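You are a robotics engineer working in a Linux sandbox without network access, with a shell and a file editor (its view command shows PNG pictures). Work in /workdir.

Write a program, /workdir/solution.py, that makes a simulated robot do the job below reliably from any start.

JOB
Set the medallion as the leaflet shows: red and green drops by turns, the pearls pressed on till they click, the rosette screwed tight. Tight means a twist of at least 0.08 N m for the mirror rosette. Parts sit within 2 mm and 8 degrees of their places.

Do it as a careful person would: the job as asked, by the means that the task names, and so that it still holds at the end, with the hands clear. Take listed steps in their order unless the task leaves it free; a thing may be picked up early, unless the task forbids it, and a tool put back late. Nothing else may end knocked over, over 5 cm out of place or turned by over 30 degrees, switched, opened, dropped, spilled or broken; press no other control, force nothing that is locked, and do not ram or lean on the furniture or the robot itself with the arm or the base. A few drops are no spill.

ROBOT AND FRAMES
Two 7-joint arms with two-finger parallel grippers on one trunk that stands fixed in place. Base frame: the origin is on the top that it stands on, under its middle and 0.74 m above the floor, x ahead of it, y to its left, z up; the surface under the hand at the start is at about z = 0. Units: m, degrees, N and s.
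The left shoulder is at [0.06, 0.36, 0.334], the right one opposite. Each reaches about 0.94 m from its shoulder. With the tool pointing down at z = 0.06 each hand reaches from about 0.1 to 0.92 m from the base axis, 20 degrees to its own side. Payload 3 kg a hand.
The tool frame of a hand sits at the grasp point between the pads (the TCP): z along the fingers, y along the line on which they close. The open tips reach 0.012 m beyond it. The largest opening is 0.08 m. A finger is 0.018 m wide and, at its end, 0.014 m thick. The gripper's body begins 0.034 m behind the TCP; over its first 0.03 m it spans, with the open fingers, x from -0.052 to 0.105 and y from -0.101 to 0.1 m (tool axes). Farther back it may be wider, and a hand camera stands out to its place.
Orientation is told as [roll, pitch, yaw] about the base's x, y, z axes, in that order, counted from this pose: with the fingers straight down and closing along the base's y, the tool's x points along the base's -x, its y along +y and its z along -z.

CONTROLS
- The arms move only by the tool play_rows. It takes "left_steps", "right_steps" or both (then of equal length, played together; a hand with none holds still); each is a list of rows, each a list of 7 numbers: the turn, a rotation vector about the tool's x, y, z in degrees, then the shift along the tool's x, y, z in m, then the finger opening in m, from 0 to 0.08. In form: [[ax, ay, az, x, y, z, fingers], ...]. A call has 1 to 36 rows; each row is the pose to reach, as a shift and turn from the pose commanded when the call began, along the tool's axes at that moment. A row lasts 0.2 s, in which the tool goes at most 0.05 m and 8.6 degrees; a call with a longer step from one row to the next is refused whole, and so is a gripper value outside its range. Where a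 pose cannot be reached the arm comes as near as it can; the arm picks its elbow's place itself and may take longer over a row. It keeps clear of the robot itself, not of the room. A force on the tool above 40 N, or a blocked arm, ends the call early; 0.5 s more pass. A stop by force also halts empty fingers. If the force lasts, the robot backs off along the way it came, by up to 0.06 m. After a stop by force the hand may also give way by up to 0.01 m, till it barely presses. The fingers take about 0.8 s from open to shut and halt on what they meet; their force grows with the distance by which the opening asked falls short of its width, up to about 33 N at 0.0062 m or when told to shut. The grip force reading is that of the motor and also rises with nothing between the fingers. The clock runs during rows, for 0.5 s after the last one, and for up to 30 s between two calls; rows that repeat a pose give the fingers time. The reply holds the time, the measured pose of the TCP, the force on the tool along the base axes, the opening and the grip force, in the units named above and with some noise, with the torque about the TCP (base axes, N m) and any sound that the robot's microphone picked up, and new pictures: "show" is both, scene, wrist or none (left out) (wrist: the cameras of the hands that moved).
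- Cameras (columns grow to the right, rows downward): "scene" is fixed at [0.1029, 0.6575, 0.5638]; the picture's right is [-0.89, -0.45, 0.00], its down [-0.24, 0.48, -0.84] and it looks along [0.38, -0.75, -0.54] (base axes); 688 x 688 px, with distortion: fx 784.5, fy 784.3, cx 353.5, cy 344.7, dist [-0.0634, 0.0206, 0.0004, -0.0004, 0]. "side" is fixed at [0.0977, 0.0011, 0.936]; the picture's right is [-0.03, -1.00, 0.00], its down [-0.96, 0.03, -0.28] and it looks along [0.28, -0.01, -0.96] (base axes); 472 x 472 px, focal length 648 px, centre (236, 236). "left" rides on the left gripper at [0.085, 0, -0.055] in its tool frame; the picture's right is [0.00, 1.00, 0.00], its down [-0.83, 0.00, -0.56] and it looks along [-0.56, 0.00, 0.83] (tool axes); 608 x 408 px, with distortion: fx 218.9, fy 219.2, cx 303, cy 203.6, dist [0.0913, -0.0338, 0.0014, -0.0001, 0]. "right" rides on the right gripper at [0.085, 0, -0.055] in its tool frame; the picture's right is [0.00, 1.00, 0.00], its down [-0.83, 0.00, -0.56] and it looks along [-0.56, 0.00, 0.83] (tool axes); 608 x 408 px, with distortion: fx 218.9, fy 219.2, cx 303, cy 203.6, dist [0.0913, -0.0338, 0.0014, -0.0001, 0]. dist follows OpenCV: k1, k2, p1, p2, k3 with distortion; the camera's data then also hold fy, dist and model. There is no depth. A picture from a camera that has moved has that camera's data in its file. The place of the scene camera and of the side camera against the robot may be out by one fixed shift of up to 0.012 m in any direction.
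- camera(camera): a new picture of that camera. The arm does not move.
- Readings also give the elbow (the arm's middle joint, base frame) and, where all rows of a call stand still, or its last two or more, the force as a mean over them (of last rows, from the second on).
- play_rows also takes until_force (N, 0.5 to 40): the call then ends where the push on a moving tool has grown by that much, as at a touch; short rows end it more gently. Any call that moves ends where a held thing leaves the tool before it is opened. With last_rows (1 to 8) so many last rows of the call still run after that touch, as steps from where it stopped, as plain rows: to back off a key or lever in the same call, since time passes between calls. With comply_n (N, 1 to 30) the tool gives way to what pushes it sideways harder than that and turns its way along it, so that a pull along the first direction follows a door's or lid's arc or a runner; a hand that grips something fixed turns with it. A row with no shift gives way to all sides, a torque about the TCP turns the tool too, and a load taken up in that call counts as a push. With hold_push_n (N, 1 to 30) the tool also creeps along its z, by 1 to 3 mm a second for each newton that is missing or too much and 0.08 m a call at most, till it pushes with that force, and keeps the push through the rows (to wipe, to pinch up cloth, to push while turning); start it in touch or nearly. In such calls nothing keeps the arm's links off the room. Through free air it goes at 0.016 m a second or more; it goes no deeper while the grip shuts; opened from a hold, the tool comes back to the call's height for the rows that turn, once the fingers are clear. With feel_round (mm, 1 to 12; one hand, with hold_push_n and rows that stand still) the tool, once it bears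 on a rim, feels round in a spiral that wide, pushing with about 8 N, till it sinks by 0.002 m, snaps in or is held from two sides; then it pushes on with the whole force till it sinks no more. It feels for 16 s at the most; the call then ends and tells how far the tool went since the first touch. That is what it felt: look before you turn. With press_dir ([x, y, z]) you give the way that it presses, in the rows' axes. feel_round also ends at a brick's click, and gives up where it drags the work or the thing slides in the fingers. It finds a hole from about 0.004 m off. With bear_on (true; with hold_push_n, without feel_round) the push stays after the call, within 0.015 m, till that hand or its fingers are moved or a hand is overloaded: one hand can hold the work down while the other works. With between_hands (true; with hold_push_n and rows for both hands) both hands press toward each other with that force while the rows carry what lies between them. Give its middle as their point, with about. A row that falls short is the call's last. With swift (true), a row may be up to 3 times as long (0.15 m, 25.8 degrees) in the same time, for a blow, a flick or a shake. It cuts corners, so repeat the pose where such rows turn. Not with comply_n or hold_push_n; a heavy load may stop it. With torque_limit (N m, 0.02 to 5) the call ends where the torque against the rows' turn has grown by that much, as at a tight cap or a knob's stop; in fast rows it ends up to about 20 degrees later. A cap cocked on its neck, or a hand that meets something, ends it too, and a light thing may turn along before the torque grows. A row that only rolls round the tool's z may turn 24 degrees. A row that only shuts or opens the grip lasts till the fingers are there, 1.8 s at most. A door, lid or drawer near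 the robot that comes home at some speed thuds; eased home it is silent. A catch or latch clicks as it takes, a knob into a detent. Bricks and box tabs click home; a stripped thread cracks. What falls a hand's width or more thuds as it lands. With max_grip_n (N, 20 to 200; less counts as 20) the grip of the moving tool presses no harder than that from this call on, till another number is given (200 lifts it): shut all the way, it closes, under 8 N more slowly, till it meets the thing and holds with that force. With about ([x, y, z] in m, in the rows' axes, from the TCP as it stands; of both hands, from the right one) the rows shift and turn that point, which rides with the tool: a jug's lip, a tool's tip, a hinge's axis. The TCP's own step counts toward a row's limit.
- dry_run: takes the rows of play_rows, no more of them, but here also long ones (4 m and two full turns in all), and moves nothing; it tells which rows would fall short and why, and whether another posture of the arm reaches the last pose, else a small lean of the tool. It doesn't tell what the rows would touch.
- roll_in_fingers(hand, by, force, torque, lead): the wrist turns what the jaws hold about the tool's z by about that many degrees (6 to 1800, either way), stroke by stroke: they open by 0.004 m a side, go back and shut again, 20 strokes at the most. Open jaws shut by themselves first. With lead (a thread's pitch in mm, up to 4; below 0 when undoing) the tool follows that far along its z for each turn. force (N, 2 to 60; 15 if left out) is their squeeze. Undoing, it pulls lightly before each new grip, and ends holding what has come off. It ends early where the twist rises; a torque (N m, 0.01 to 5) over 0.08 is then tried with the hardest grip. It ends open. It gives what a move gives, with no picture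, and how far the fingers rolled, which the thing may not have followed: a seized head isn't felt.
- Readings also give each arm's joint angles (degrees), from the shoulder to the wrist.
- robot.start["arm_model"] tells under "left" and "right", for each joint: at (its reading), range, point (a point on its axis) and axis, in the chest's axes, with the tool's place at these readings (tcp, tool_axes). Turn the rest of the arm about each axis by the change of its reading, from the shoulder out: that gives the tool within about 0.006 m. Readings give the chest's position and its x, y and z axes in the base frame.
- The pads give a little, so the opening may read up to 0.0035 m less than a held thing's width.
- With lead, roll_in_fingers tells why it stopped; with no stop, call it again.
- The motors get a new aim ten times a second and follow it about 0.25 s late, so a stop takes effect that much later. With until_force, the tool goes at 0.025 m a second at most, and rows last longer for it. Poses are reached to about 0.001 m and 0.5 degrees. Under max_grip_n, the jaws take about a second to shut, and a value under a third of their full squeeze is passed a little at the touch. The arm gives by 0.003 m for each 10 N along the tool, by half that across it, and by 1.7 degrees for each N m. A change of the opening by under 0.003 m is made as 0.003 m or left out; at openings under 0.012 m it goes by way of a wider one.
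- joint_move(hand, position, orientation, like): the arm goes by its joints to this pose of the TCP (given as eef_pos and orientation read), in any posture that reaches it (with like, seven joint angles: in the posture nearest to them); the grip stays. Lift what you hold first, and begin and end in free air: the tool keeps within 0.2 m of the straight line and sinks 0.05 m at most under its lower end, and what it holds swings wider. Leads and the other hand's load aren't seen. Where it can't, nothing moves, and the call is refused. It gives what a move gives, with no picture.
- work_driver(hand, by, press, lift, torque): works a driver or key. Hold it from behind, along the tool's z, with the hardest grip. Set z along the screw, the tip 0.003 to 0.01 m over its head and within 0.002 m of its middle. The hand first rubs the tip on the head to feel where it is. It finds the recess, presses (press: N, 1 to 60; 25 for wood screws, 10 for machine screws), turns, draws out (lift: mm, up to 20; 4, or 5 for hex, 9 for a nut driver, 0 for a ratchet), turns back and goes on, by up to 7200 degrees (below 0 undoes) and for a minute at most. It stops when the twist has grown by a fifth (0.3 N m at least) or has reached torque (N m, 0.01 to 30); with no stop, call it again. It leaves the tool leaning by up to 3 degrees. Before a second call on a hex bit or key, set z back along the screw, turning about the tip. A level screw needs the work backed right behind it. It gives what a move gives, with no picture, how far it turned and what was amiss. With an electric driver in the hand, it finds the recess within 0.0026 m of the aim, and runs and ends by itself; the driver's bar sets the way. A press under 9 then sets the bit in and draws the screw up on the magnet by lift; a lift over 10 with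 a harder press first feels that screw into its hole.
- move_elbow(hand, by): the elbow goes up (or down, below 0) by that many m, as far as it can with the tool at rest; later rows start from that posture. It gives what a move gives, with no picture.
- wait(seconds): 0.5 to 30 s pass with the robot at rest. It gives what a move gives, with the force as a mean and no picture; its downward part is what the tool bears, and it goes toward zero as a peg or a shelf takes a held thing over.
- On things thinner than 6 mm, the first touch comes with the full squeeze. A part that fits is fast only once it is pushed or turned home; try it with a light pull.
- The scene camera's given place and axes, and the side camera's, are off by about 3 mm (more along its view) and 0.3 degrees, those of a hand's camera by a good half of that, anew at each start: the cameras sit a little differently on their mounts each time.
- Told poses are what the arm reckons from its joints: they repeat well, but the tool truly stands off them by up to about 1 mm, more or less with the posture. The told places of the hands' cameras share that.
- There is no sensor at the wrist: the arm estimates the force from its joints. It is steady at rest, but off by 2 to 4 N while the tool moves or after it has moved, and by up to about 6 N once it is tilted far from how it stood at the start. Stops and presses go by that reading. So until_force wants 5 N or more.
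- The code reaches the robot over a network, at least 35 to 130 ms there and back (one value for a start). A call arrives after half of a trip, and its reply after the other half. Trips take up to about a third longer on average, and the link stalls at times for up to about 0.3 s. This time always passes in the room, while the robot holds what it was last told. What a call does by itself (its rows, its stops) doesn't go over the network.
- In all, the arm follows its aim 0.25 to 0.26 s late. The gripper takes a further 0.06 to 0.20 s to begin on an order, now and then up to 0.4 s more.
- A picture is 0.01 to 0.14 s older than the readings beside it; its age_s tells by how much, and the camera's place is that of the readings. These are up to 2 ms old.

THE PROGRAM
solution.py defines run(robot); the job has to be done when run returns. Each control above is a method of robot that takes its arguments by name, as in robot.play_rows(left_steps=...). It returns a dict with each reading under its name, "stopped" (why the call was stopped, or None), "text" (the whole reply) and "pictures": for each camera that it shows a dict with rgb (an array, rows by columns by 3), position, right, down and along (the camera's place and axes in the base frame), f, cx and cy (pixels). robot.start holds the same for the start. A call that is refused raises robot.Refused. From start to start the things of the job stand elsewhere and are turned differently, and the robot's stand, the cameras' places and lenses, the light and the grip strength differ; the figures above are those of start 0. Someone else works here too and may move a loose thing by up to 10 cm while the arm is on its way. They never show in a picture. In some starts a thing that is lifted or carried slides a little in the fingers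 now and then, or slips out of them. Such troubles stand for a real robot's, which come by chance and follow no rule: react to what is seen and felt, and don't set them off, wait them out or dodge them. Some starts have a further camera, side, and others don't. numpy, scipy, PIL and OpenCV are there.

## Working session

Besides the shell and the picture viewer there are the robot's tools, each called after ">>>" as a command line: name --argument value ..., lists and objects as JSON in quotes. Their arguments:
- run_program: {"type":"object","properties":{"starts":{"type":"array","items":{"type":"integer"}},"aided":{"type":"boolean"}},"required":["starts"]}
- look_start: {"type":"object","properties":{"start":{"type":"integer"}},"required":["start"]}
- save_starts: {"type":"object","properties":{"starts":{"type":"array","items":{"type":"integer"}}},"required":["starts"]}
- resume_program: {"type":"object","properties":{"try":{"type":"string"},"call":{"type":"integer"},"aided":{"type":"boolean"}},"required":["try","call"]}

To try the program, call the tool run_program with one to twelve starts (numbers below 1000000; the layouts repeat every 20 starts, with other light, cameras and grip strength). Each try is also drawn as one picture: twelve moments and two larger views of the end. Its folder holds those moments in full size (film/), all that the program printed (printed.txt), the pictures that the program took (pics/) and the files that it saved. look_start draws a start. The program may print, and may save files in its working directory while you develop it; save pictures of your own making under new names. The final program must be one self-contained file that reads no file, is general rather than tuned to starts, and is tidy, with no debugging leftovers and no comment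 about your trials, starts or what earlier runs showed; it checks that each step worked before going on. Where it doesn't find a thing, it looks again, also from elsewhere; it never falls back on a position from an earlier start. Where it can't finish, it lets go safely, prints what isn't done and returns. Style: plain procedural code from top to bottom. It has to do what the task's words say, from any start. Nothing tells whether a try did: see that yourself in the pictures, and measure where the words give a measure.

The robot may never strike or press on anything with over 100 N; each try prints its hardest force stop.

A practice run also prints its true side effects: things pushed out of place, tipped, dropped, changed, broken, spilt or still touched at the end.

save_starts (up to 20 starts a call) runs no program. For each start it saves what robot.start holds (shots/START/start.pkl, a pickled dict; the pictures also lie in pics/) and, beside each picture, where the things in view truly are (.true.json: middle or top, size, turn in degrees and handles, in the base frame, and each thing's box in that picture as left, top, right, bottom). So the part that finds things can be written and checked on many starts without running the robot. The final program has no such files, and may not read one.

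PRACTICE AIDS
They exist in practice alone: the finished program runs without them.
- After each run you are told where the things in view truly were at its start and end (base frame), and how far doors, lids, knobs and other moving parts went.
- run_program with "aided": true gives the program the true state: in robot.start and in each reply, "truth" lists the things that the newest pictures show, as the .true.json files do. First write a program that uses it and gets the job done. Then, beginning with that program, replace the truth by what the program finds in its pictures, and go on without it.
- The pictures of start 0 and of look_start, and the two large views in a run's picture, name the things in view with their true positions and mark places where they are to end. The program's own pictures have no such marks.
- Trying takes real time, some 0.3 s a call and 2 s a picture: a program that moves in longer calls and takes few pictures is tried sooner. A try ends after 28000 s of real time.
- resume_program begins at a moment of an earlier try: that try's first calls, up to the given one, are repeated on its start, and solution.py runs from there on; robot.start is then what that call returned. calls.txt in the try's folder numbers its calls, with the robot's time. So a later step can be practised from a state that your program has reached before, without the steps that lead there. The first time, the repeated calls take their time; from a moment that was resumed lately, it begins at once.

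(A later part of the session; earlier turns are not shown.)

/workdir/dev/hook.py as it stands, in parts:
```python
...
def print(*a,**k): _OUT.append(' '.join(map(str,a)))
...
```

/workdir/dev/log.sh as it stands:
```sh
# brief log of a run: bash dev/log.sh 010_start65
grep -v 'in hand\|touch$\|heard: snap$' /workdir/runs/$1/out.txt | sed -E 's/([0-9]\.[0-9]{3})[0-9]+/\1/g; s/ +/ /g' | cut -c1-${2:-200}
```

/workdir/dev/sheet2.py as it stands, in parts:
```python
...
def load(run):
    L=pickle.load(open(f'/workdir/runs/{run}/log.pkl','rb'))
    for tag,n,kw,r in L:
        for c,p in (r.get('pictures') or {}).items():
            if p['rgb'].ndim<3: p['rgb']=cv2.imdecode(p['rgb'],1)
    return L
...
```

```bash
cd /workdir && grep -n -B14 -A12 'stopped in row.*\(40 N\|too\|above\|force on the tool r\|limit\)' runs/011_start87/out.txt | grep -v 'in hand' | cut -c1-260 | head -80; python - <<'E'
import pickle
L=pickle.load(open('/workdir/runs/011_start87/log.pkl','rb'))
for i,(t,n,kw,r) in enumerate(L):
    if r.get('stopped') and 'as much as was asked' not in r['stopped']:
        print(i,n,kw,r['stopped'])
        for j in (i-2,i-1,i,i+1):
            q=L[j][3]
            if 't' in q: print('   ',j,L[j][1],q['t'],*[(h,q[h+'_eef_pos'],q[h+'_orientation'],q[h+'_force'],q[h+'_width'],q[h+'_joint angles']) for h in('left','right')])
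E
```

```text
18-      >> 51 play_rows stopped in row 9 (left hand): touch
19-  down [ 0.2  0.1 -0.6] [304.6  66.6  24.8] [-0.3, 10.1, -15.1] tilt 1.9226765097066507
20-== 128.3 left red [306.2  66.1  16.1]
21-  seen red [306.1  66.3  16.8] tilt 0.0 yaw -103.52208154455371 211.01863035970294
22-  plan True 0.13 [304.8  61.   27.8] [   0.     0.  -103.5] 0.026807420031723816
23-  grip [ 0.1  0.  -0.1] width 0.0148 0.016807420031723818
26-  frame 0.83 [ 0.3 -0.1  0.1] -0.02118749795558403
27-      >> 68 play_rows stopped in row 7 (left hand): touch
28-  lowered [[-0.2, 0.0, 0.1], [0.1, 0.0, -0.3], [-0.3, 0.1, 0.3]] [ 0.5  0.5 -0.1] height 0.1 [0.2, -0.2, 0.4]
29-  frame 0.79 [369.9 -39.9  34.2] -0.12571968903778427
30-  home? red -90 [ 0.1 -0.2  0.3] 0.7
31-== 160.0 left red [487.2 -60.1  -6.3]
32:      >> 74 play_rows stopped in row 9 (left hand): the force on the tool passed its limit at 65 N (the readings are from after the stop); the commanded pose is now the measured one
33-  seen green [485.9 -57.3   5.4] tilt 93.92655864310356 yaw -94.78279465040691 203.89262358507338
34-  costs None 5.966364449465472
35-  plan False 5.97 [487.9 -57.   11.9] [0. 0. 0.] 0.035615485
36-  grip [-0.4 -0.7 -0.6] width 0.0256 0.02795
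37-    elbow [0.277, 0.215, 0.5309] [0.2768, 0.215, 0.5299] [29.2, 38.8, 14.4, 114.1, -18.4, 29.3, 57.1]
38-      >> 86 dry_run left hand would fall short: row 31, 32, 33 (row 31: the arm would meet the robot's body; short by 0.001 m and 64.0 degrees; another posture of the arm reaches the last pose)
39-  down [-0.2 -0.1 -1.5] [306.4  61.   27.3] [-0.1, -24.8, -150.1] tilt 70.33994764790162
40-== 200.9 right red [ 482.3 -251.1   11.4]
41-  seen red [ 481.8 -250.5   12.8] tilt 38.80153547613703 yaw -1.4154308106602718 234.1392712148064
42-  costs None 1.287383551161315
43-  plan False 1.29 [ 489.2 -250.5   16.6] [0. 0. 0.] 0.024998996
44-  grip [-0.1 -0.2  0.4] width 0.0155 0.01680742
--
225-  no grip
226-== 761.9 left pearl [488.5 302.5   6. ]
227-  not there
228-== 773.0 left pearl [524.5 341.5   6. ]
229-  not there
230-== 779.2 left pearl [500.5 295.    6. ]
231-  not there
232-survey [ 0.4 -0.   0. ] [('rosette', [445.0, -189.0, 22.0], 0, 1.0), ('pearl', [207.0, -249.0, 6.0], 0, 0.16), ('pearl', [532.0, 321.0, 6.0], 0, 0.1), ('pearl', [484.0, 304.0, 6.0], 0, 0.07), ('pearl', [526.0, 352.0, 6.0], 0, 0.06), ('pearl', [532.0, 336.0
233-== 821.1 left pearl [532.  320.5   6. ]
234-  not there
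235-== 827.9 left pearl [526. 352.   6.]
236-  not there
237-survey [ 0.4 -0.   0. ] [('red', [373.0, -106.0, 15.0], 50, 1.0), ('pearl', [216.0, -254.0, 6.0], 0, 0.24), ('pearl', [489.0, 303.0, 6.0], 0, 0.1), ('pearl', [519.0, 298.0, 6.0], 0, 0.09), ('pearl', [546.0, 322.0, 6.0], 0, 0.09), ('pearl', [537.0, 310.0, 6
238-== 869.6 left pearl [482.5 397.    6. ]
239:      >> 484 play_rows stopped in row 6 (left hand): the force on the tool passed its limit at 142 N (the readings are from after the stop); the commanded pose is now the measured one
240-  not there
241-survey [ 0.4 -0.   0. ] [('rosette', [445.0, -189.0, 22.0], 0, 1.0), ('pearl', [214.0, -254.0, 6.0], 0, 0.35), ('pearl', [523.0, 298.0, 6.0], 0, 0.17), ('pearl', [547.0, 316.0, 6.0], 0, 0.15), ('pearl', [526.0, 334.0, 6.0], 0, 0.14), ('pearl', [534.0, 309.
242-== 899.5 right pearl [ 214. -254.    6.]
243-      >> 498 play_rows right hand out of reach, approached as far as the arm can: row 8 (row 8: joint 4 at its end (1 is at the shoulder); short by 0.024 m and 2.0 degrees)
244-      >> 501 play_rows right hand out of reach, approached as far as the arm can: row 3 (row 3: joint 4 at its end (1 is at the shoulder); short by 0.027 m and 0.0 degrees)
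245-  hole 0.0 59.91726615011677 0.5694454635980923 0.6737221074850015
246-  seen pearl [ 215.8 -254.5    6.1] tilt 0.0 yaw 1.6895398465216245e-11 0
247-    elbow [-0.0921, -0.1811, 0.56] [-0.072, -0.1891, 0.5792] [-30.1, -37.7, 95.9, 173.7, 88.1, 37.5, -95.1]
248-      >> 504 dry_run right hand would fall short: row 2, 3, 4, 5, 6, 7, 8, 9, 10, 11, 12, 13, 14, 15, 16 (row 2: joint 4 at its end (1 is at the shoulder); short by 0.004 m and 5.0 degrees; another posture of the arm reaches the last pose)
249-      >> 505 dry_run right hand would fall short: row 2, 3, 4, 5, 6, 7, 8, 9, 10, 11, 12, 13, 14, 15, 16, 17, 18, 19 (row 2: joint 4 at its end (1 is at the shoulder); short by 0.004 m and 4.0 degrees; another posture of the arm reaches the last pose)
250-      >> 506 dry_run right hand would fall short: row 2, 3, 4, 5, 6, 7, 8, 9, 10, 11, 12, 13, 14 (row 2: joint 4 at its end (1 is at the shoulder); short by 0.005 m and 5.0 degrees; another posture of the arm reaches the last pose)
251-      >> 507 dry_run right hand would fall short: row 2, 3, 4, 5, 6, 7, 8, 9, 10, 11, 12, 13, 14, 15, 16, 17, 18, 19, 20, 21, 22 (row 2: joint 4 at its end (1 is at the shoulder); short by 0.003 m and 3.0 degrees; another posture of the arm reaches the las
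74 play_rows {'show': 'wrist'} stopped in row 9 (left hand): the force on the tool passed its limit at 65 N (the readings are from after the stop); the commanded pose is now the measured one
    72 play_rows 158.6 ('left', [0.2825, -0.099, 0.0802], [0.1, 0.0, -120.1], [0.6, 0.4, 0.0], 0.04, [18.4, 28.4, 42.0, 132.9, -38.4, 30.9, -29.1]) ('right', [0.3777, -0.5, 0.2383], [0.3, -0.2, 59.8], [0.2, 1.6, -0.6], 0.0299, [-64.9, -36.4, 43.8, 160.0, 31.4, 52.8, -107.4])
    73 play_rows 160.0 ('left', [0.3705, -0.0692, 0.0808], [0.0, 0.0, -120.1], [-0.6, 0.0, 0.3], 0.04, [10.9, 30.2, 40.4, 129.1, -37.1, 32.6, -40.3]) ('right', [0.3778, -0.5001, 0.2383], [0.3, -0.2, 59.8], [0.3, 1.6, -0.7], 0.0299, [-64.9, -36.4, 43.8, 160.0, 31.4, 52.8, -107.3])
    74 play_rows 162.7 ('left', [0.436, -0.1364, 0.0436], [-0.1, -0.4, -164.8], [-0.2, 0.1, -0.2], 0.0367, [12.9, 49.7, 42.0, 106.4, -47.4, 43.5, -83.3]) ('right', [0.3776, -0.5004, 0.2384], [0.3, -0.2, 59.7], [0.0, 1.7, -0.6], 0.0299, [-64.9, -36.4, 43.8, 160.0, 31.4, 52.8, -107.3])
    75 play_rows 163.7 ('left', [0.4355, -0.1364, 0.0443], [-0.1, -0.4, -164.8], [0.0, -0.4, 0.6], 0.04, [12.9, 49.7, 42.0, 106.4, -47.3, 43.5, -83.3]) ('right', [0.3777, -0.5001, 0.2383], [0.3, -0.2, 59.8], [0.1, 1.8, -0.4], 0.0299, [-64.8, -36.4, 43.8, 160.0, 31.4, 52.8, -107.3])
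484 play_rows {'show': 'wrist'} stopped in row 6 (left hand): the force on the tool passed its limit at 142 N (the readings are from after the stop); the commanded pose is now the measured one
    482 play_rows 869.6 ('left', [0.3808, 0.5007, 0.2399], [0.4, -0.2, -60.1], [-0.1, -0.1, 0.2], 0.0, [-45.0, -29.6, 22.9, 161.0, 15.4, 47.2, -95.4]) ('right', [0.3772, -0.5004, 0.2376], [0.0, -0.6, 59.9], [0.7, 3.1, -1.0], 0.0, [-39.7, -28.9, 17.0, 161.6, 12.0, 46.8, -92.9])
    483 play_rows 872.0 ('left', [0.5653, 0.4357, 0.0454], [-0.2, 0.1, -15.2], [1.1, 1.6, 0.1], 0.04, [-35.3, 28.5, 23.3, 132.5, -27.8, 23.6, -4.0]) ('right', [0.3773, -0.5007, 0.2377], [0.0, -0.5, 59.9], [0.9, 3.0, -1.0], 0.0, [-39.8, -28.9, 17.1, 161.6, 11.9, 46.8, -92.8])
    484 play_rows 873.8 ('left', [0.5339, 0.3214, 0.0583], [0.4, 0.2, -14.8], [1.4, 0.2, -0.6], 0.04, [-24.4, 22.8, 25.0, 139.9, -27.7, 21.6, 10.0]) ('right', [0.3774, -0.5004, 0.2378], [0.0, -0.5, 59.9], [0.9, 2.3, -1.1], 0.0, [-39.7, -28.9, 17.1, 161.6, 11.9, 46.8, -92.8])
    485 play_rows 874.8 ('left', [0.534, 0.3216, 0.0584], [0.3, 0.1, -14.8], [1.5, 0.2, -0.7], 0.04, [-24.6, 22.8, 25.1, 139.9, -27.6, 21.5, 9.9]) ('right', [0.3775, -0.5003, 0.2377], [0.0, -0.5, 59.9], [0.8, 2.2, -1.1], 0.0, [-39.7, -28.9, 17.1, 161.6, 11.9, 46.8, -92.8])
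568 roll_in_fingers {'hand': 'right', 'by': 540, 'force': 20, 'torque': 0.12, 'lead': 0.8} the twist at the wrist rose to the torque asked for
    566 play_rows 1018.5 ('left', [0.3791, 0.5006, 0.2406], [0.1, -0.1, -59.9], [-0.1, 0.2, -0.2], 0.0, [-34.0, -28.4, 11.0, 161.4, 7.3, 46.7, -89.1]) ('right', [0.3692, -0.0419, 0.0641], [0.1, 0.3, 120.2], [-0.9, 1.8, 1.1], 0.0353, [-95.2, -20.1, 146.8, 145.6, 32.0, 20.5, -97.3])
    567 roll_in_fingers 1050.6 ('left', [0.3791, 0.5006, 0.2406], [0.1, -0.1, -59.9], [0.0, 0.1, -0.4], 0.0, [-34.0, -28.4, 11.0, 161.4, 7.3, 46.7, -89.1]) ('right', [0.37, -0.0411, 0.0628], [0.0, 0.2, -59.9], [0.6, 2.3, -0.3], 0.0547, [-58.1, -47.6, 113.0, 140.5, 73.3, 45.4, 57.2])
    568 roll_in_fingers 1102.5 ('left', [0.3791, 0.5006, 0.2406], [0.1, -0.1, -59.9], [0.0, -0.1, -0.4], 0.0, [-33.9, -28.4, 11.0, 161.4, 7.2, 46.7, -89.1]) ('right', [0.3699, -0.041, 0.0614], [0.1, 0.9, 7.6], [-0.1, 2.0, -0.7], 0.0547, [-64.4, -39.3, 118.7, 140.9, 65.7, 38.5, -6.9])
    569 play_rows 1104.5 ('left', [0.3791, 0.5006, 0.2406], [0.1, -0.1, -59.9], [-0.1, 0.0, -0.3], 0.0, [-33.9, -28.4, 10.9, 161.4, 7.2, 46.7, -89.1]) ('right', [0.3696, -0.0409, 0.0912], [0.2, 0.9, 7.5], [1.8, 1.9, -1.7], 0.0547, [-58.8, -36.4, 111.8, 142.5, 60.3, 40.3, -3.5])
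```

```bash
cd /workdir && for s in 87 80 69 77 78 74; do echo START $s; grep -m1 '^survey' runs/011_start$s/out.txt | sed -E 's/\.0([],])/\1/g; s/[][(),'"'"']//g' | cut -c1-520; grep '^==' runs/011_start$s/out.txt | awk '{printf "%s%s ", substr($3,1,1), substr($4,1,2)}' | tr ' ' '\n' | uniq -c | awk '{printf "%s×%s ",$1,$2}'; echo; done
```

```text
START 87
survey  0.4 -0.   0.  red 421 103 16 0 1.0 red 395 252 6 0 1.0 red 482 -251 11 39 1.0 green 377 -312 6 0 1.0 red 487 -60 -6 158 1.0 green 494 163 2 114 1.0 pearl 334 159 16 0 0.93 pearl 375 99 16 0 0.92 pearl 357 -134 16 0 0.91 pearl 252 163 16 0 0.68 pearl 244 -107 16 0 0.26 pearl 213 -249 6 0 0.24 pearl 538 327 6 0 0.11 pearl 489 303 6 0 0.1 pearl 234 -108 6 0 0.06 pearl 502 295 6 0 0.06 pearl 298 388 6 0 0.04
4×lre 2×rre 3×rgr 3×lgr 2×lpe 2×rpe 13×lpe 2×rpe 1×rro 
START 80
survey  0.4 -0.   0.  red 365 81 16 0 1.0 red 482 259 6 0 1.0 red 482 -187 11 47 1.0 green 237 154 16 0 1.0 green 375 -246 17 0 1.0 green 491 5 6 0 1.0 rosette 493 -130 4 60 1.0 pearl 405 -194 16 0 0.97 pearl 361 163 16 0 0.97 pearl 400 106 16 0 0.97 pearl 276 -212 16 0 0.91 pearl 228 -77 6 0 0.38 pearl 297 240 6 0 0.37 pearl 505 292 6 0 0.12 pearl 487 297 6 0 0.07 pearl 507 -164 6 0 0.04
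4×lre 2×rre 4×rgr 3×rpe 45×lpe 3×rro 
START 69
survey  0.4 -0.   0.  red 300 -157 16 0 1.0 red 403 -242 17 0 1.0 red 468 94 16 0 1.0 green 450 -242 17 0 1.0 green 370 -334 6 0 1.0 green 483 -105 11 39 1.0 rosette 410 -184 23 0 1.0 pearl 349 156 16 0 0.97 pearl 342 -188 16 0 0.97 pearl 352 91 16 0 0.89 pearl 256 183 16 0 0.83 pearl 288 -303 6 0 0.4 pearl 216 -63 6 0 0.13 pearl 501 295 6 0 0.06 pearl 483 303 6 0 0.05 pearl 483 390 6 0 0.05
3×lre 1×rre 4×rgr 5×rpe 9×lpe 8×rpe 1×rro 1×rgr 
START 77
survey  0.4 -0.   0.  red 442 110 16 0 1.0 red 300 125 16 0 1.0 red 398 -216 16 0 1.0 green 251 91 16 0 1.0 green 466 -239 16 0 1.0 rosette 521 -132 18 177 1.0 green 495 50 3 136 1.0 pearl 349 156 16 0 0.96 pearl 351 -155 16 0 0.96 pearl 348 102 16 0 0.91 pearl 312 -275 16 0 0.61 pearl 292 214 6 0 0.39 pearl 483 298 6 0 0.11 pearl 525 342 6 0 0.08 pearl 499 291 6 0 0.07 pearl 241 -108 16 0 0.07 pearl 541 324 6 0 0.06
2×lre 1×rre 6×rgr 4×rpe 4×lpe 72×rro 
START 78
survey  0.4 -0.   0.  red 311 155 16 0 1.0 red 348 -168 17 0 1.0 red 464 -96 16 0 1.0 green 468 164 17 0 1.0 green 225 -258 6 0 1.0 green 490 1 6 0 1.0 rosette 488 -180 12 61 1.0 pearl 357 -206 16 0 0.96 pearl 403 144 16 0 0.96 pearl 360 123 16 0 0.88 pearl 252 178 16 0 0.78 pearl 315 -296 6 0 0.5 pearl 240 -72 16 0 0.11 pearl 228 -74 6 0 0.08 pearl 507 295 6 0 0.08 pearl 483 300 6 0 0.08
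4×lre 2×rre 2×rgr 4×lgr 2×lpe 8×rpe 2×rro 1×rgr 
START 74
survey 0.4 0.1 0.  red 466 -144 17 0 1.0 red 356 351 6 0 1.0 red 513 117 4 97 1.0 green 241 -153 17 10 1.0 green 469 -112 16 0 1.0 green 382 -158 16 0 1.0 pearl 355 -74 16 0 0.99 pearl 399 219 16 0 0.98 pearl 367 196 16 0 0.97 pearl 295 327 6 0 0.5 pearl 283 -198 6 0 0.26 pearl 222 15 6 0 0.23 pearl 486 405 6 0 0.19 pearl 502 396 6 0 0.16
4×lre 2×rre 2×rgr 1×lgr 56×lpe 1×rro 
```

```bash
cd /workdir && for s in 80 74; do echo START $s; bash dev/log.sh 011_start$s 150 | grep -v '^ grip\|^ frame 0.[6-9]\|^ home\|^ press.* 1$\|^survey\|elbow\|dry_run' | awk '/^==/{n++} n>=16 && n<=21' | cut -c1-150 | head -60; done
```

```text
START 80
== 626.2 left pearl [227.5 -77. 6. ]
 hole 0.086 48.413 0.578 0.679
 seen pearl [227.1 -76.7 6.2] tilt 0.0 yaw -5.784e-12 0
 costs 6.601 1.649
 plan False 1.65 [222.1 -76.7 12.7] [ 0. 0. 180.] 0.023
 down [ 0.8 0.3 -0.2] [280.1 32. 23. ] [0.2, -0.1, -120.3] tilt 4.676
== 664.0 left pearl [282.8 36.3 16.4]
 hole 0.0 63.975 0.945 0.925
 seen pearl [283.8 37.1 16.1] tilt 0.0 yaw -4.689e-12 0
 plan True 0.0 [283.8 37.1 24.1] [ 0. 0. -125.] 0.025
 lowered [[-0.6, -0.6, -0.4], [-0.1, 0.2, 0.5], [-0.2, 0.1, -0.3]] [-0.2 0.1 -7.1] height 7.1 [-0.4, 1.7, 2.1]
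 lowered [[0.4, 0.0, -0.7], [-0.6, 0.6, -0.2], [0.1, -0.6, 0.4]] [ 0.2 -0.5 -6.7] height 6.7 [1.1, 0.0, 1.3]
 lowered [[0.3, 0.3, -0.4], [0.4, 0.3, 0.1], [-0.2, -0.7, -0.3]] [-0.7 -0.6 -7.3] height 7.3 [1.2, 0.7, 0.2]
 lowered [[0.6, -0.5, -0.1], [-0.5, 0.5, -0.3], [0.8, 0.1, 0.2]] [ 0.7 0.1 -7. ] height 7.0 [0.0, -0.9, 0.7]
 lowered [[0.6, 0.2, -0.2], [-0.6, 0.1, -0.3], [0.6, -0.2, -0.4]] [ 0.4 -0.4 -6.9] height 6.9 [-0.8, 0.1, 1.7]
 lowered [[-0.4, 0.3, -0.6], [-0.4, -0.2, -0.1], [0.3, -0.0, 0.5]] [ 0.2 0.1 -6.7] height 6.7 [-1.3, 0.1, 0.1]
 lowered [[0.4, 0.6, 0.0], [-0.0, -0.6, -0.1], [-0.0, -0.4, -0.4]] [-0.1 -0.4 -7.1] height 7.1 [-0.9, 1.7, 1.0]
 lowered [[0.5, 0.7, -0.3], [0.1, -0.6, -0.7], [-0.1, 0.1, 0.2]] [-0.2 -0. -6.9] height 6.9 [1.6, -0.3, 0.4]
 lowered [[0.1, 0.6, -0.5], [0.1, -0.7, -0.2], [-0.3, 0.7, 0.4]] [-0.1 0.7 -6.7] height 6.7 [1.5, -2.1, 0.0]
 down [ 0. -0.3 -0. ] [395.9 71.8 23.7] [0.3, 0.2, -104.7] tilt 0.538
== 735.3 left pearl [396.1 71.7 15.7]
 hole 0.0 39.308 0.949 0.913
 seen pearl [396.2 71.4 16.1] tilt 0.0 yaw -1.596e-11 0
 plan True 0.0 [396.2 71.4 24.1] [ 0. 0. -110.] 0.025
 lowered [[-0.3, 0.1, -0.4], [0.3, -0.3, 0.8], [-0.6, -0.1, -0.5]] [-0.4 -0.4 -7.1] height 7.1 [0.1, -0.7, 0.8]
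 lowered [[0.1, 0.5, -0.5], [-0.2, -0.4, -0.0], [-0.0, -0.3, 0.3]] [ 0.1 -0.3 -6.9] height 6.9 [0.1, 1.8, 1.4]
 lowered [[0.5, -0.0, -0.3], [-0.6, 0.4, 0.6], [0.3, -0.3, -0.8]] [ 0.2 -0.4 -7.2] height 7.2 [0.7, -0.5, 0.2]
 lowered [[-0.1, 0.5, 0.2], [-0.1, 0.3, -0.6], [-0.3, -0.8, 0.2]] [ 0.2 -1. -7. ] height 7.0 [-0.1, 0.5, 1.1]
 lowered [[0.6, 0.2, 0.5], [-0.4, 0.7, -0.8], [0.6, -1.0, 0.1]] [ 0.4 -0.9 -7.1] height 7.1 [0.7, -0.4, -1.0]
 lowered [[-0.4, -0.5, -0.1], [-0.1, 0.1, 0.4], [-0.2, -0.4, -0.4]] [-0.2 -0.2 -7. ] height 7.0 [-1.3, -1.3, 1.4]
 lowered [[0.2, -0.2, 0.3], [0.0, 0.6, -0.7], [0.1, -0.0, 0.1]] [ 0. -0.1 -7. ] height 7.0 [1.1, 0.8, 2.2]
 lowered [[0.2, -0.4, 0.3], [0.1, -0.2, -0.5], [-0.9, 0.2, -0.2]] [-0.7 1.3 -6.9] height 6.9 [0.6, -2.1, 2.2]
 lowered [[-0.7, -0.2, -0.1], [-0.1, 0.4, -0.0], [-0.2, -0.6, -0.4]] [ 0.5 0.3 -6.6] height 6.6 [-0.1, -0.1, 1.0]
 down [-0.2 0.4 0.2] [395.9 71.8 24. ] [0.1, 0.3, -105.1] tilt 0.509
== 816.9 left pearl [395.8 72.4 15.9]
 hole 0.031 54.987 0.860 0.913
 seen pearl [395.7 72.6 16.2] tilt 0.0 yaw 7.704e-12 0
 plan True 0.0 [395.7 72.6 24.2] [ 0. 0. -110.] 0.025
 lowered [[0.5, -0.1, 0.4], [-0.7, 0.2, 0.1], [0.3, 0.2, -1.1]] [ 0.1 -0.1 -7.2] height 7.2 [-0.3, 1.0, 0.4]
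 lowered [[0.6, -0.0, -0.1], [-0.8, -0.2, 0.3], [-0.1, 0.3, -0.0]] [ 0.1 0.3 -7.2] height 7.2 [-1.4, 1.4, -1.3]
 lowered [[0.1, 0.9, 0.4], [-0.2, -0.6, 0.7], [0.1, 0.0, -0.6]] [ 1.2 0.1 -7.1] height 7.1 [0.3, 0.1, 2.1]
 lowered [[-0.1, 0.1, 0.2], [-0.2, 0.0, -0.3], [0.0, 0.1, -0.0]] [ 0. 0.1 -7.1] height 7.1 [-0.3, -1.4, 0.2]
 lowered [[0.4, -0.2, 0.7], [0.1, 0.8, -0.4], [-0.2, -0.9, 0.1]] [-0.3 -0.8 -7.1] height 7.1 [0.1, -1.5, -0.9]
 lowered [[0.3, 0.5, 0.6], [-0.1, -0.6, 0.4], [0.4, 0.9, -0.7]] [ 0.3 0.2 -7.1] height 7.1 [0.1, -0.6, 0.0]
 lowered [[0.6, 0.4, -0.6], [0.0, -0.3, -0.0], [-0.1, -0.2, 0.2]] [-0.1 -0.3 -7. ] height 7.0 [0.2, -0.6, 1.3]
 lowered [[-0.3, -0.8, 0.4], [0.1, 0.6, -0.4], [0.2, -0.4, -0.0]] [ 0.2 -0.1 -6.8] height 6.8 [-0.4, 1.0, 0.1]
 lowered [[-0.2, 0.8, 0.2], [0.3, -0.3, -0.1], [0.4, -0.3, -0.4]] [ 0.6 -0.5 -6.8] height 6.8 [-0.5, -1.0, -0.7]
 down [0. 0.2 0.2] [396. 71.7 24.5] [0.0, -0.1, -104.8] tilt 0.299
== 899.4 left pearl [396. 72.2 16. ]
 hole 0.069 54.987 0.890 0.925
 seen pearl [395.9 71.8 16.2] tilt 0.0 yaw -5.537e-12 0
 plan True 0.0 [395.9 71.8 24.2] [ 0. 0. -110.] 0.025
 lowered [[0.3, 0.3, -0.2], [-0.0, -0.8, 0.1], [-0.0, 0.8, 0.1]] [-0.1 0.7 -7.1] height 7.1 [0.8, -1.0, 0.8]
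 lowered [[-0.2, -0.3, 0.6], [0.4, 0.7, -1.1], [0.2, -0.4, 0.2]] [ 0.2 -0.4 -7. ] height 7.0 [1.5, 0.1, 1.9]
 lowered [[0.3, -0.5, -0.4], [-0.1, 0.3, 0.4], [0.1, 0.3, 0.1]] [ 0.1 0.3 -7.1] height 7.1 [2.8, 1.5, -0.3]
 lowered [[0.7, -0.4, -0.5], [0.4, -0.2, 0.2], [-0.7, 0.4, -0.1]] [-0.7 0.5 -7.1] height 7.1 [0.7, 1.6, 1.5]
 lowered [[0.3, -0.3, 0.3], [0.2, -0.2, 0.0], [-0.1, 1.0, -0.1]] [-0.2 0.9 -7.2] height 7.2 [0.6, 0.9, 1.4]
 lowered [[0.4, 0.7, 0.1], [0.2, -0.5, -0.6], [-0.8, -0.2, 0.0]] [-0.3 0.1 -7. ] height 7.0 [0.3, 2.0, -0.3]
 lowered [[0.4, 0.3, -0.6], [-0.5, -0.0, 0.0], [0.6, -0.1, -0.1]] [ 0.6 -0.1 -7.2] height 7.2 [-0.4, 0.4, 0.5]
 lowered [[-0.3, 0.2, -0.2], [1.0, 0.2, 0.0], [-0.2, -0.2, 0.2]] [-0.2 -0.1 -7. ] height 7.0 [-0.6, -0.1, 1.5]
START 74
== 597.8 left pearl [282.2 -41.9 19.7]
 hole 0.987 109.800 0.688 0.927
 seen pearl [284.2 -36.9 16.5] tilt 109.800 yaw 44.114 0
 costs None 3.953
 plan False 3.95 [280.6 -31.9 24.2] [ 0. -24. -55.] 0.023
 down [ 0.3 0.3 -0.5] [278.2 -46.1 26.9] [-0.2, 45.1, -135.4] tilt 40.822
== 634.9 left pearl [282.3 -41.6 17.4]
 hole 0.0 65.244 0.902 0.961
 seen pearl [282. -39.5 16.2] tilt 0.0 yaw 1.100e-11 0
 plan True 0.0 [282. -39.5 24.2] [ 0. 0. -130.] 0.025
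 lowered [[0.5, -0.1, -0.1], [-0.2, -0.8, 0.1], [-0.6, 0.4, 0.4]] [-0.4 0.4 -6.3] height 6.3 [-1.9, -0.1, -1.4]
 lowered [[0.2, 0.2, 0.0], [0.0, 0.4, -0.5], [-0.4, -0.4, -0.1]] [ 0.2 -0.8 -6.4] height 6.4 [-0.7, 0.6, -1.4]
 lowered [[-0.5, 0.3, -0.6], [-0.2, 0.0, 0.0], [0.4, 0.3, -0.3]] [ 0.2 0.2 -6.2] height 6.2 [-1.0, 0.3, 0.0]
 lowered [[0.2, 0.1, 0.1], [-0.1, 0.1, -0.6], [0.1, 0.2, 0.7]] [ 0.1 0.3 -6.3] height 6.3 [-0.7, 1.1, -0.2]
 lowered [[-0.5, -0.1, -0.2], [0.4, -0.8, -0.7], [-0.3, 0.9, 0.0]] [-0.3 0.8 -6.3] height 6.3 [-1.0, 1.6, 1.2]
 lowered [[-0.2, -0.3, 0.2], [0.6, 0.5, -0.6], [0.0, -0.4, -0.2]] [-0.1 -0.3 -6.4] height 6.4 [-1.7, 1.4, -0.7]
 lowered [[-0.1, -0.1, 0.4], [-0.3, -0.1, -0.5], [-0.6, 0.1, 0.3]] [ 1. 0.5 -6.3] height 6.3 [-0.7, -0.7, -2.6]
 lowered [[-0.0, -0.1, 0.2], [-0.2, -0.5, 0.0], [-0.1, 0.1, -0.4]] [ 0.1 0.1 -6. ] height 6.0 [-1.8, 1.2, 0.1]
 lowered [[0.6, 0.5, -0.4], [-0.6, -0.2, -0.2], [0.2, 0.2, 0.0]] [ 0.3 0.1 -6.1] height 6.1 [-1.3, 3.8, 0.4]
 down [ 0.4 -0.1 0.3] [281.4 -42.4 24.7] [0.0, 0.1, -135.0] tilt 0.223
== 702.5 left pearl [282.5 -42.1 16. ]
 hole 0.0 38.163 0.761 0.960
 seen pearl [282. -42.6 16.5] tilt 0.0 yaw 2.130e-11 0
 plan True 0.0 [282. -42.6 24.5] [ 0. 0. -130.] 0.025
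 lowered [[-0.4, 0.9, -0.4], [0.4, -0.4, 0.3], [-0.1, 0.5, 0.0]] [ 0.1 0.2 -6.7] height 6.7 [-1.3, -1.2, 0.4]
 lowered [[0.3, -0.3, -0.1], [-0.2, 0.6, 0.3], [0.2, -0.7, -0.7]] [ 0.2 0.1 -6.7] height 6.7 [-1.7, 1.2, 1.2]
 lowered [[0.2, -0.5, 0.1], [-0.4, 0.0, -0.7], [-0.5, 0.0, -0.2]] [ 0.4 -0.4 -6.6] height 6.6 [-2.5, 2.5, -0.9]
 lowered [[0.6, 0.1, 0.2], [0.2, -0.4, -0.8], [-0.4, 0.3, 0.3]] [-0.4 0.3 -6.7] height 6.7 [-1.2, 2.2, -0.5]
 lowered [[-0.3, 0.4, 0.3], [-0.2, -0.7, -0.6], [0.4, 0.3, 0.1]] [ 0.4 0.3 -6.6] height 6.6 [-0.3, 0.7, -1.0]
 lowered [[-0.2, -0.3, 0.2], [0.4, 0.4, -0.4], [-0.2, -0.5, 0.5]] [-0.2 -0.3 -6.6] height 6.6 [-1.2, 0.7, 1.1]
 lowered [[-0.1, 0.6, -0.3], [0.1, 0.2, 0.0], [0.2, 0.0, -0.2]] [ 0.4 0.1 -6.4] height 6.4 [-0.4, 2.1, -0.1]
 lowered [[0.1, 0.4, 0.0], [-0.4, -0.1, 0.2], [0.0, 0.3, -0.2]] [ 0.8 0.1 -6.4] height 6.4 [-1.4, 2.2, 0.6]
 lowered [[0.2, 0.4, -0.1], [-0.3, -0.3, 0.3], [-0.2, 1.4, -0.2]] [ 0.1 -0.1 -6.6] height 6.6 [-2.0, 1.9, 1.1]
 down [-0.1 0.3 0.6] [281.2 -42.3 23. ] [-0.1, 0.4, -135.2] tilt 0.538
== 778.2 left pearl [281.9 -41.6 16.6]
 hole 0.0 38.163 0.834 0.943
 seen pearl [281.3 -42.2 16.5] tilt 0.0 yaw 4.768e-11 0
 plan True 0.0 [281.3 -42.2 24.5] [ 0. 0. -130.] 0.025
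 lowered [[-0.4, 0.1, -0.2], [0.1, -0.1, 0.0], [0.2, -0.2, 0.3]] [ 0.2 0.1 -6.4] height 6.4 [-0.7, 2.0, -0.8]
 lowered [[-0.3, 0.3, 0.2], [0.6, -0.5, 0.1], [-0.1, 0.1, -0.3]] [ 0. 0.1 -6.2] height 6.2 [-2.5, 2.7, 2.3]
 lowered [[-0.2, 0.0, -0.7], [0.1, 0.0, 0.4], [0.1, 0.3, -0.2]] [ 0.3 0.2 -6.2] height 6.2 [-1.3, 1.2, -1.4]
 lowered [[-0.2, 0.2, -0.6], [0.6, -0.6, 0.0], [0.0, 0.4, 0.2]] [ 0. 0.2 -6.3] height 6.3 [-0.4, 0.3, -0.6]
 lowered [[-0.4, 0.3, 0.5], [0.3, -0.1, -1.0], [0.4, -0.3, 0.2]] [ 0.4 0. -6. ] height 6.0 [-0.6, 1.1, -0.9]
 lowered [[-0.6, 0.8, -0.9], [0.3, 0.0, -0.1], [-0.6, -0.7, 0.7]] [-0.3 -0.4 -6.2] height 6.2 [-1.2, 2.8, -0.6]
 lowered [[-0.2, 0.8, 0.4], [0.1, -0.4, -1.1], [0.7, 0.1, 0.5]] [ 0.7 0.1 -6.3] height 6.3 [-1.9, 1.2, -0.9]
 lowered [[0.1, 0.0, -0.5], [0.1, 0.2, -0.1], [0.1, -0.3, 0.2]] [ 0.1 -0.3 -6. ] height 6.0 [-0.8, 1.8, 0.5]
 lowered [[0.1, 0.3, 0.5], [-0.0, 0.3, -0.8], [-0.3, -0.4, 0.3]] [-0.3 -0.2 -6. ] height 6.0 [-2.6, 2.5, -2.0]
 down [ 0.1 -0.3 0. ] [281.3 -42.2 24. ] [0.1, 0.2, -135.1] tilt 0.316
== 856.4 left pearl [282.1 -42.3 15.7]
 hole 0.0 38.163 0.816 0.946
 seen pearl [281.6 -42.3 16.4] tilt 0.0 yaw 4.453e-11 0
 plan True 0.0 [281.6 -42.3 24.4] [ 0. 0. -130.] 0.025
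 lowered [[-0.1, -0.1, 0.4], [-0.2, -0.1, -0.0], [0.6, 0.4, -0.4]] [ 0.5 0.2 -5.9] height 5.9 [-0.9, 1.5, 0.1]
 lowered [[-0.0, -0.2, -0.8], [0.2, -0.0, 0.5], [0.1, -0.1, 0.4]] [ 0.3 -0.1 -5.9] height 5.9 [-1.1, 1.0, 0.3]
 lowered [[-0.0, 0.3, -0.6], [0.9, 0.3, 0.2], [-0.9, -0.2, 0.1]] [-1. -0. -5.7] height 5.7 [-2.1, 1.9, 0.1]
 lowered [[0.3, -0.0, -0.6], [0.1, -0.0, 0.7], [0.3, 0.3, -0.2]] [ 0.2 0.5 -6. ] height 6.0 [-1.4, 1.1, -0.4]
 lowered [[-0.1, -0.1, -0.4], [-0.1, 0.5, 0.1], [0.8, -0.3, 0.1]] [-0.2 -0.3 -5.8] height 5.8 [0.4, 1.6, -1.4]
 lowered [[-0.2, 0.2, -0.4], [-0.4, 0.2, 0.1], [0.7, -0.3, -0.0]] [ 0.4 -0.5 -6. ] height 6.0 [-2.0, 1.4, 0.6]
 lowered [[-0.1, 0.4, -0.7], [0.2, -0.3, -0.1], [-0.2, 0.0, 0.1]] [-0.4 -0.1 -5.5] height 5.5 [-1.3, 1.0, 0.0]
 lowered [[0.4, 0.3, -0.2], [0.6, 0.4, -0.5], [-0.6, -0.3, 0.7]] [-0.7 -0.5 -5.9] height 5.9 [-1.1, 1.3, 0.9]
```

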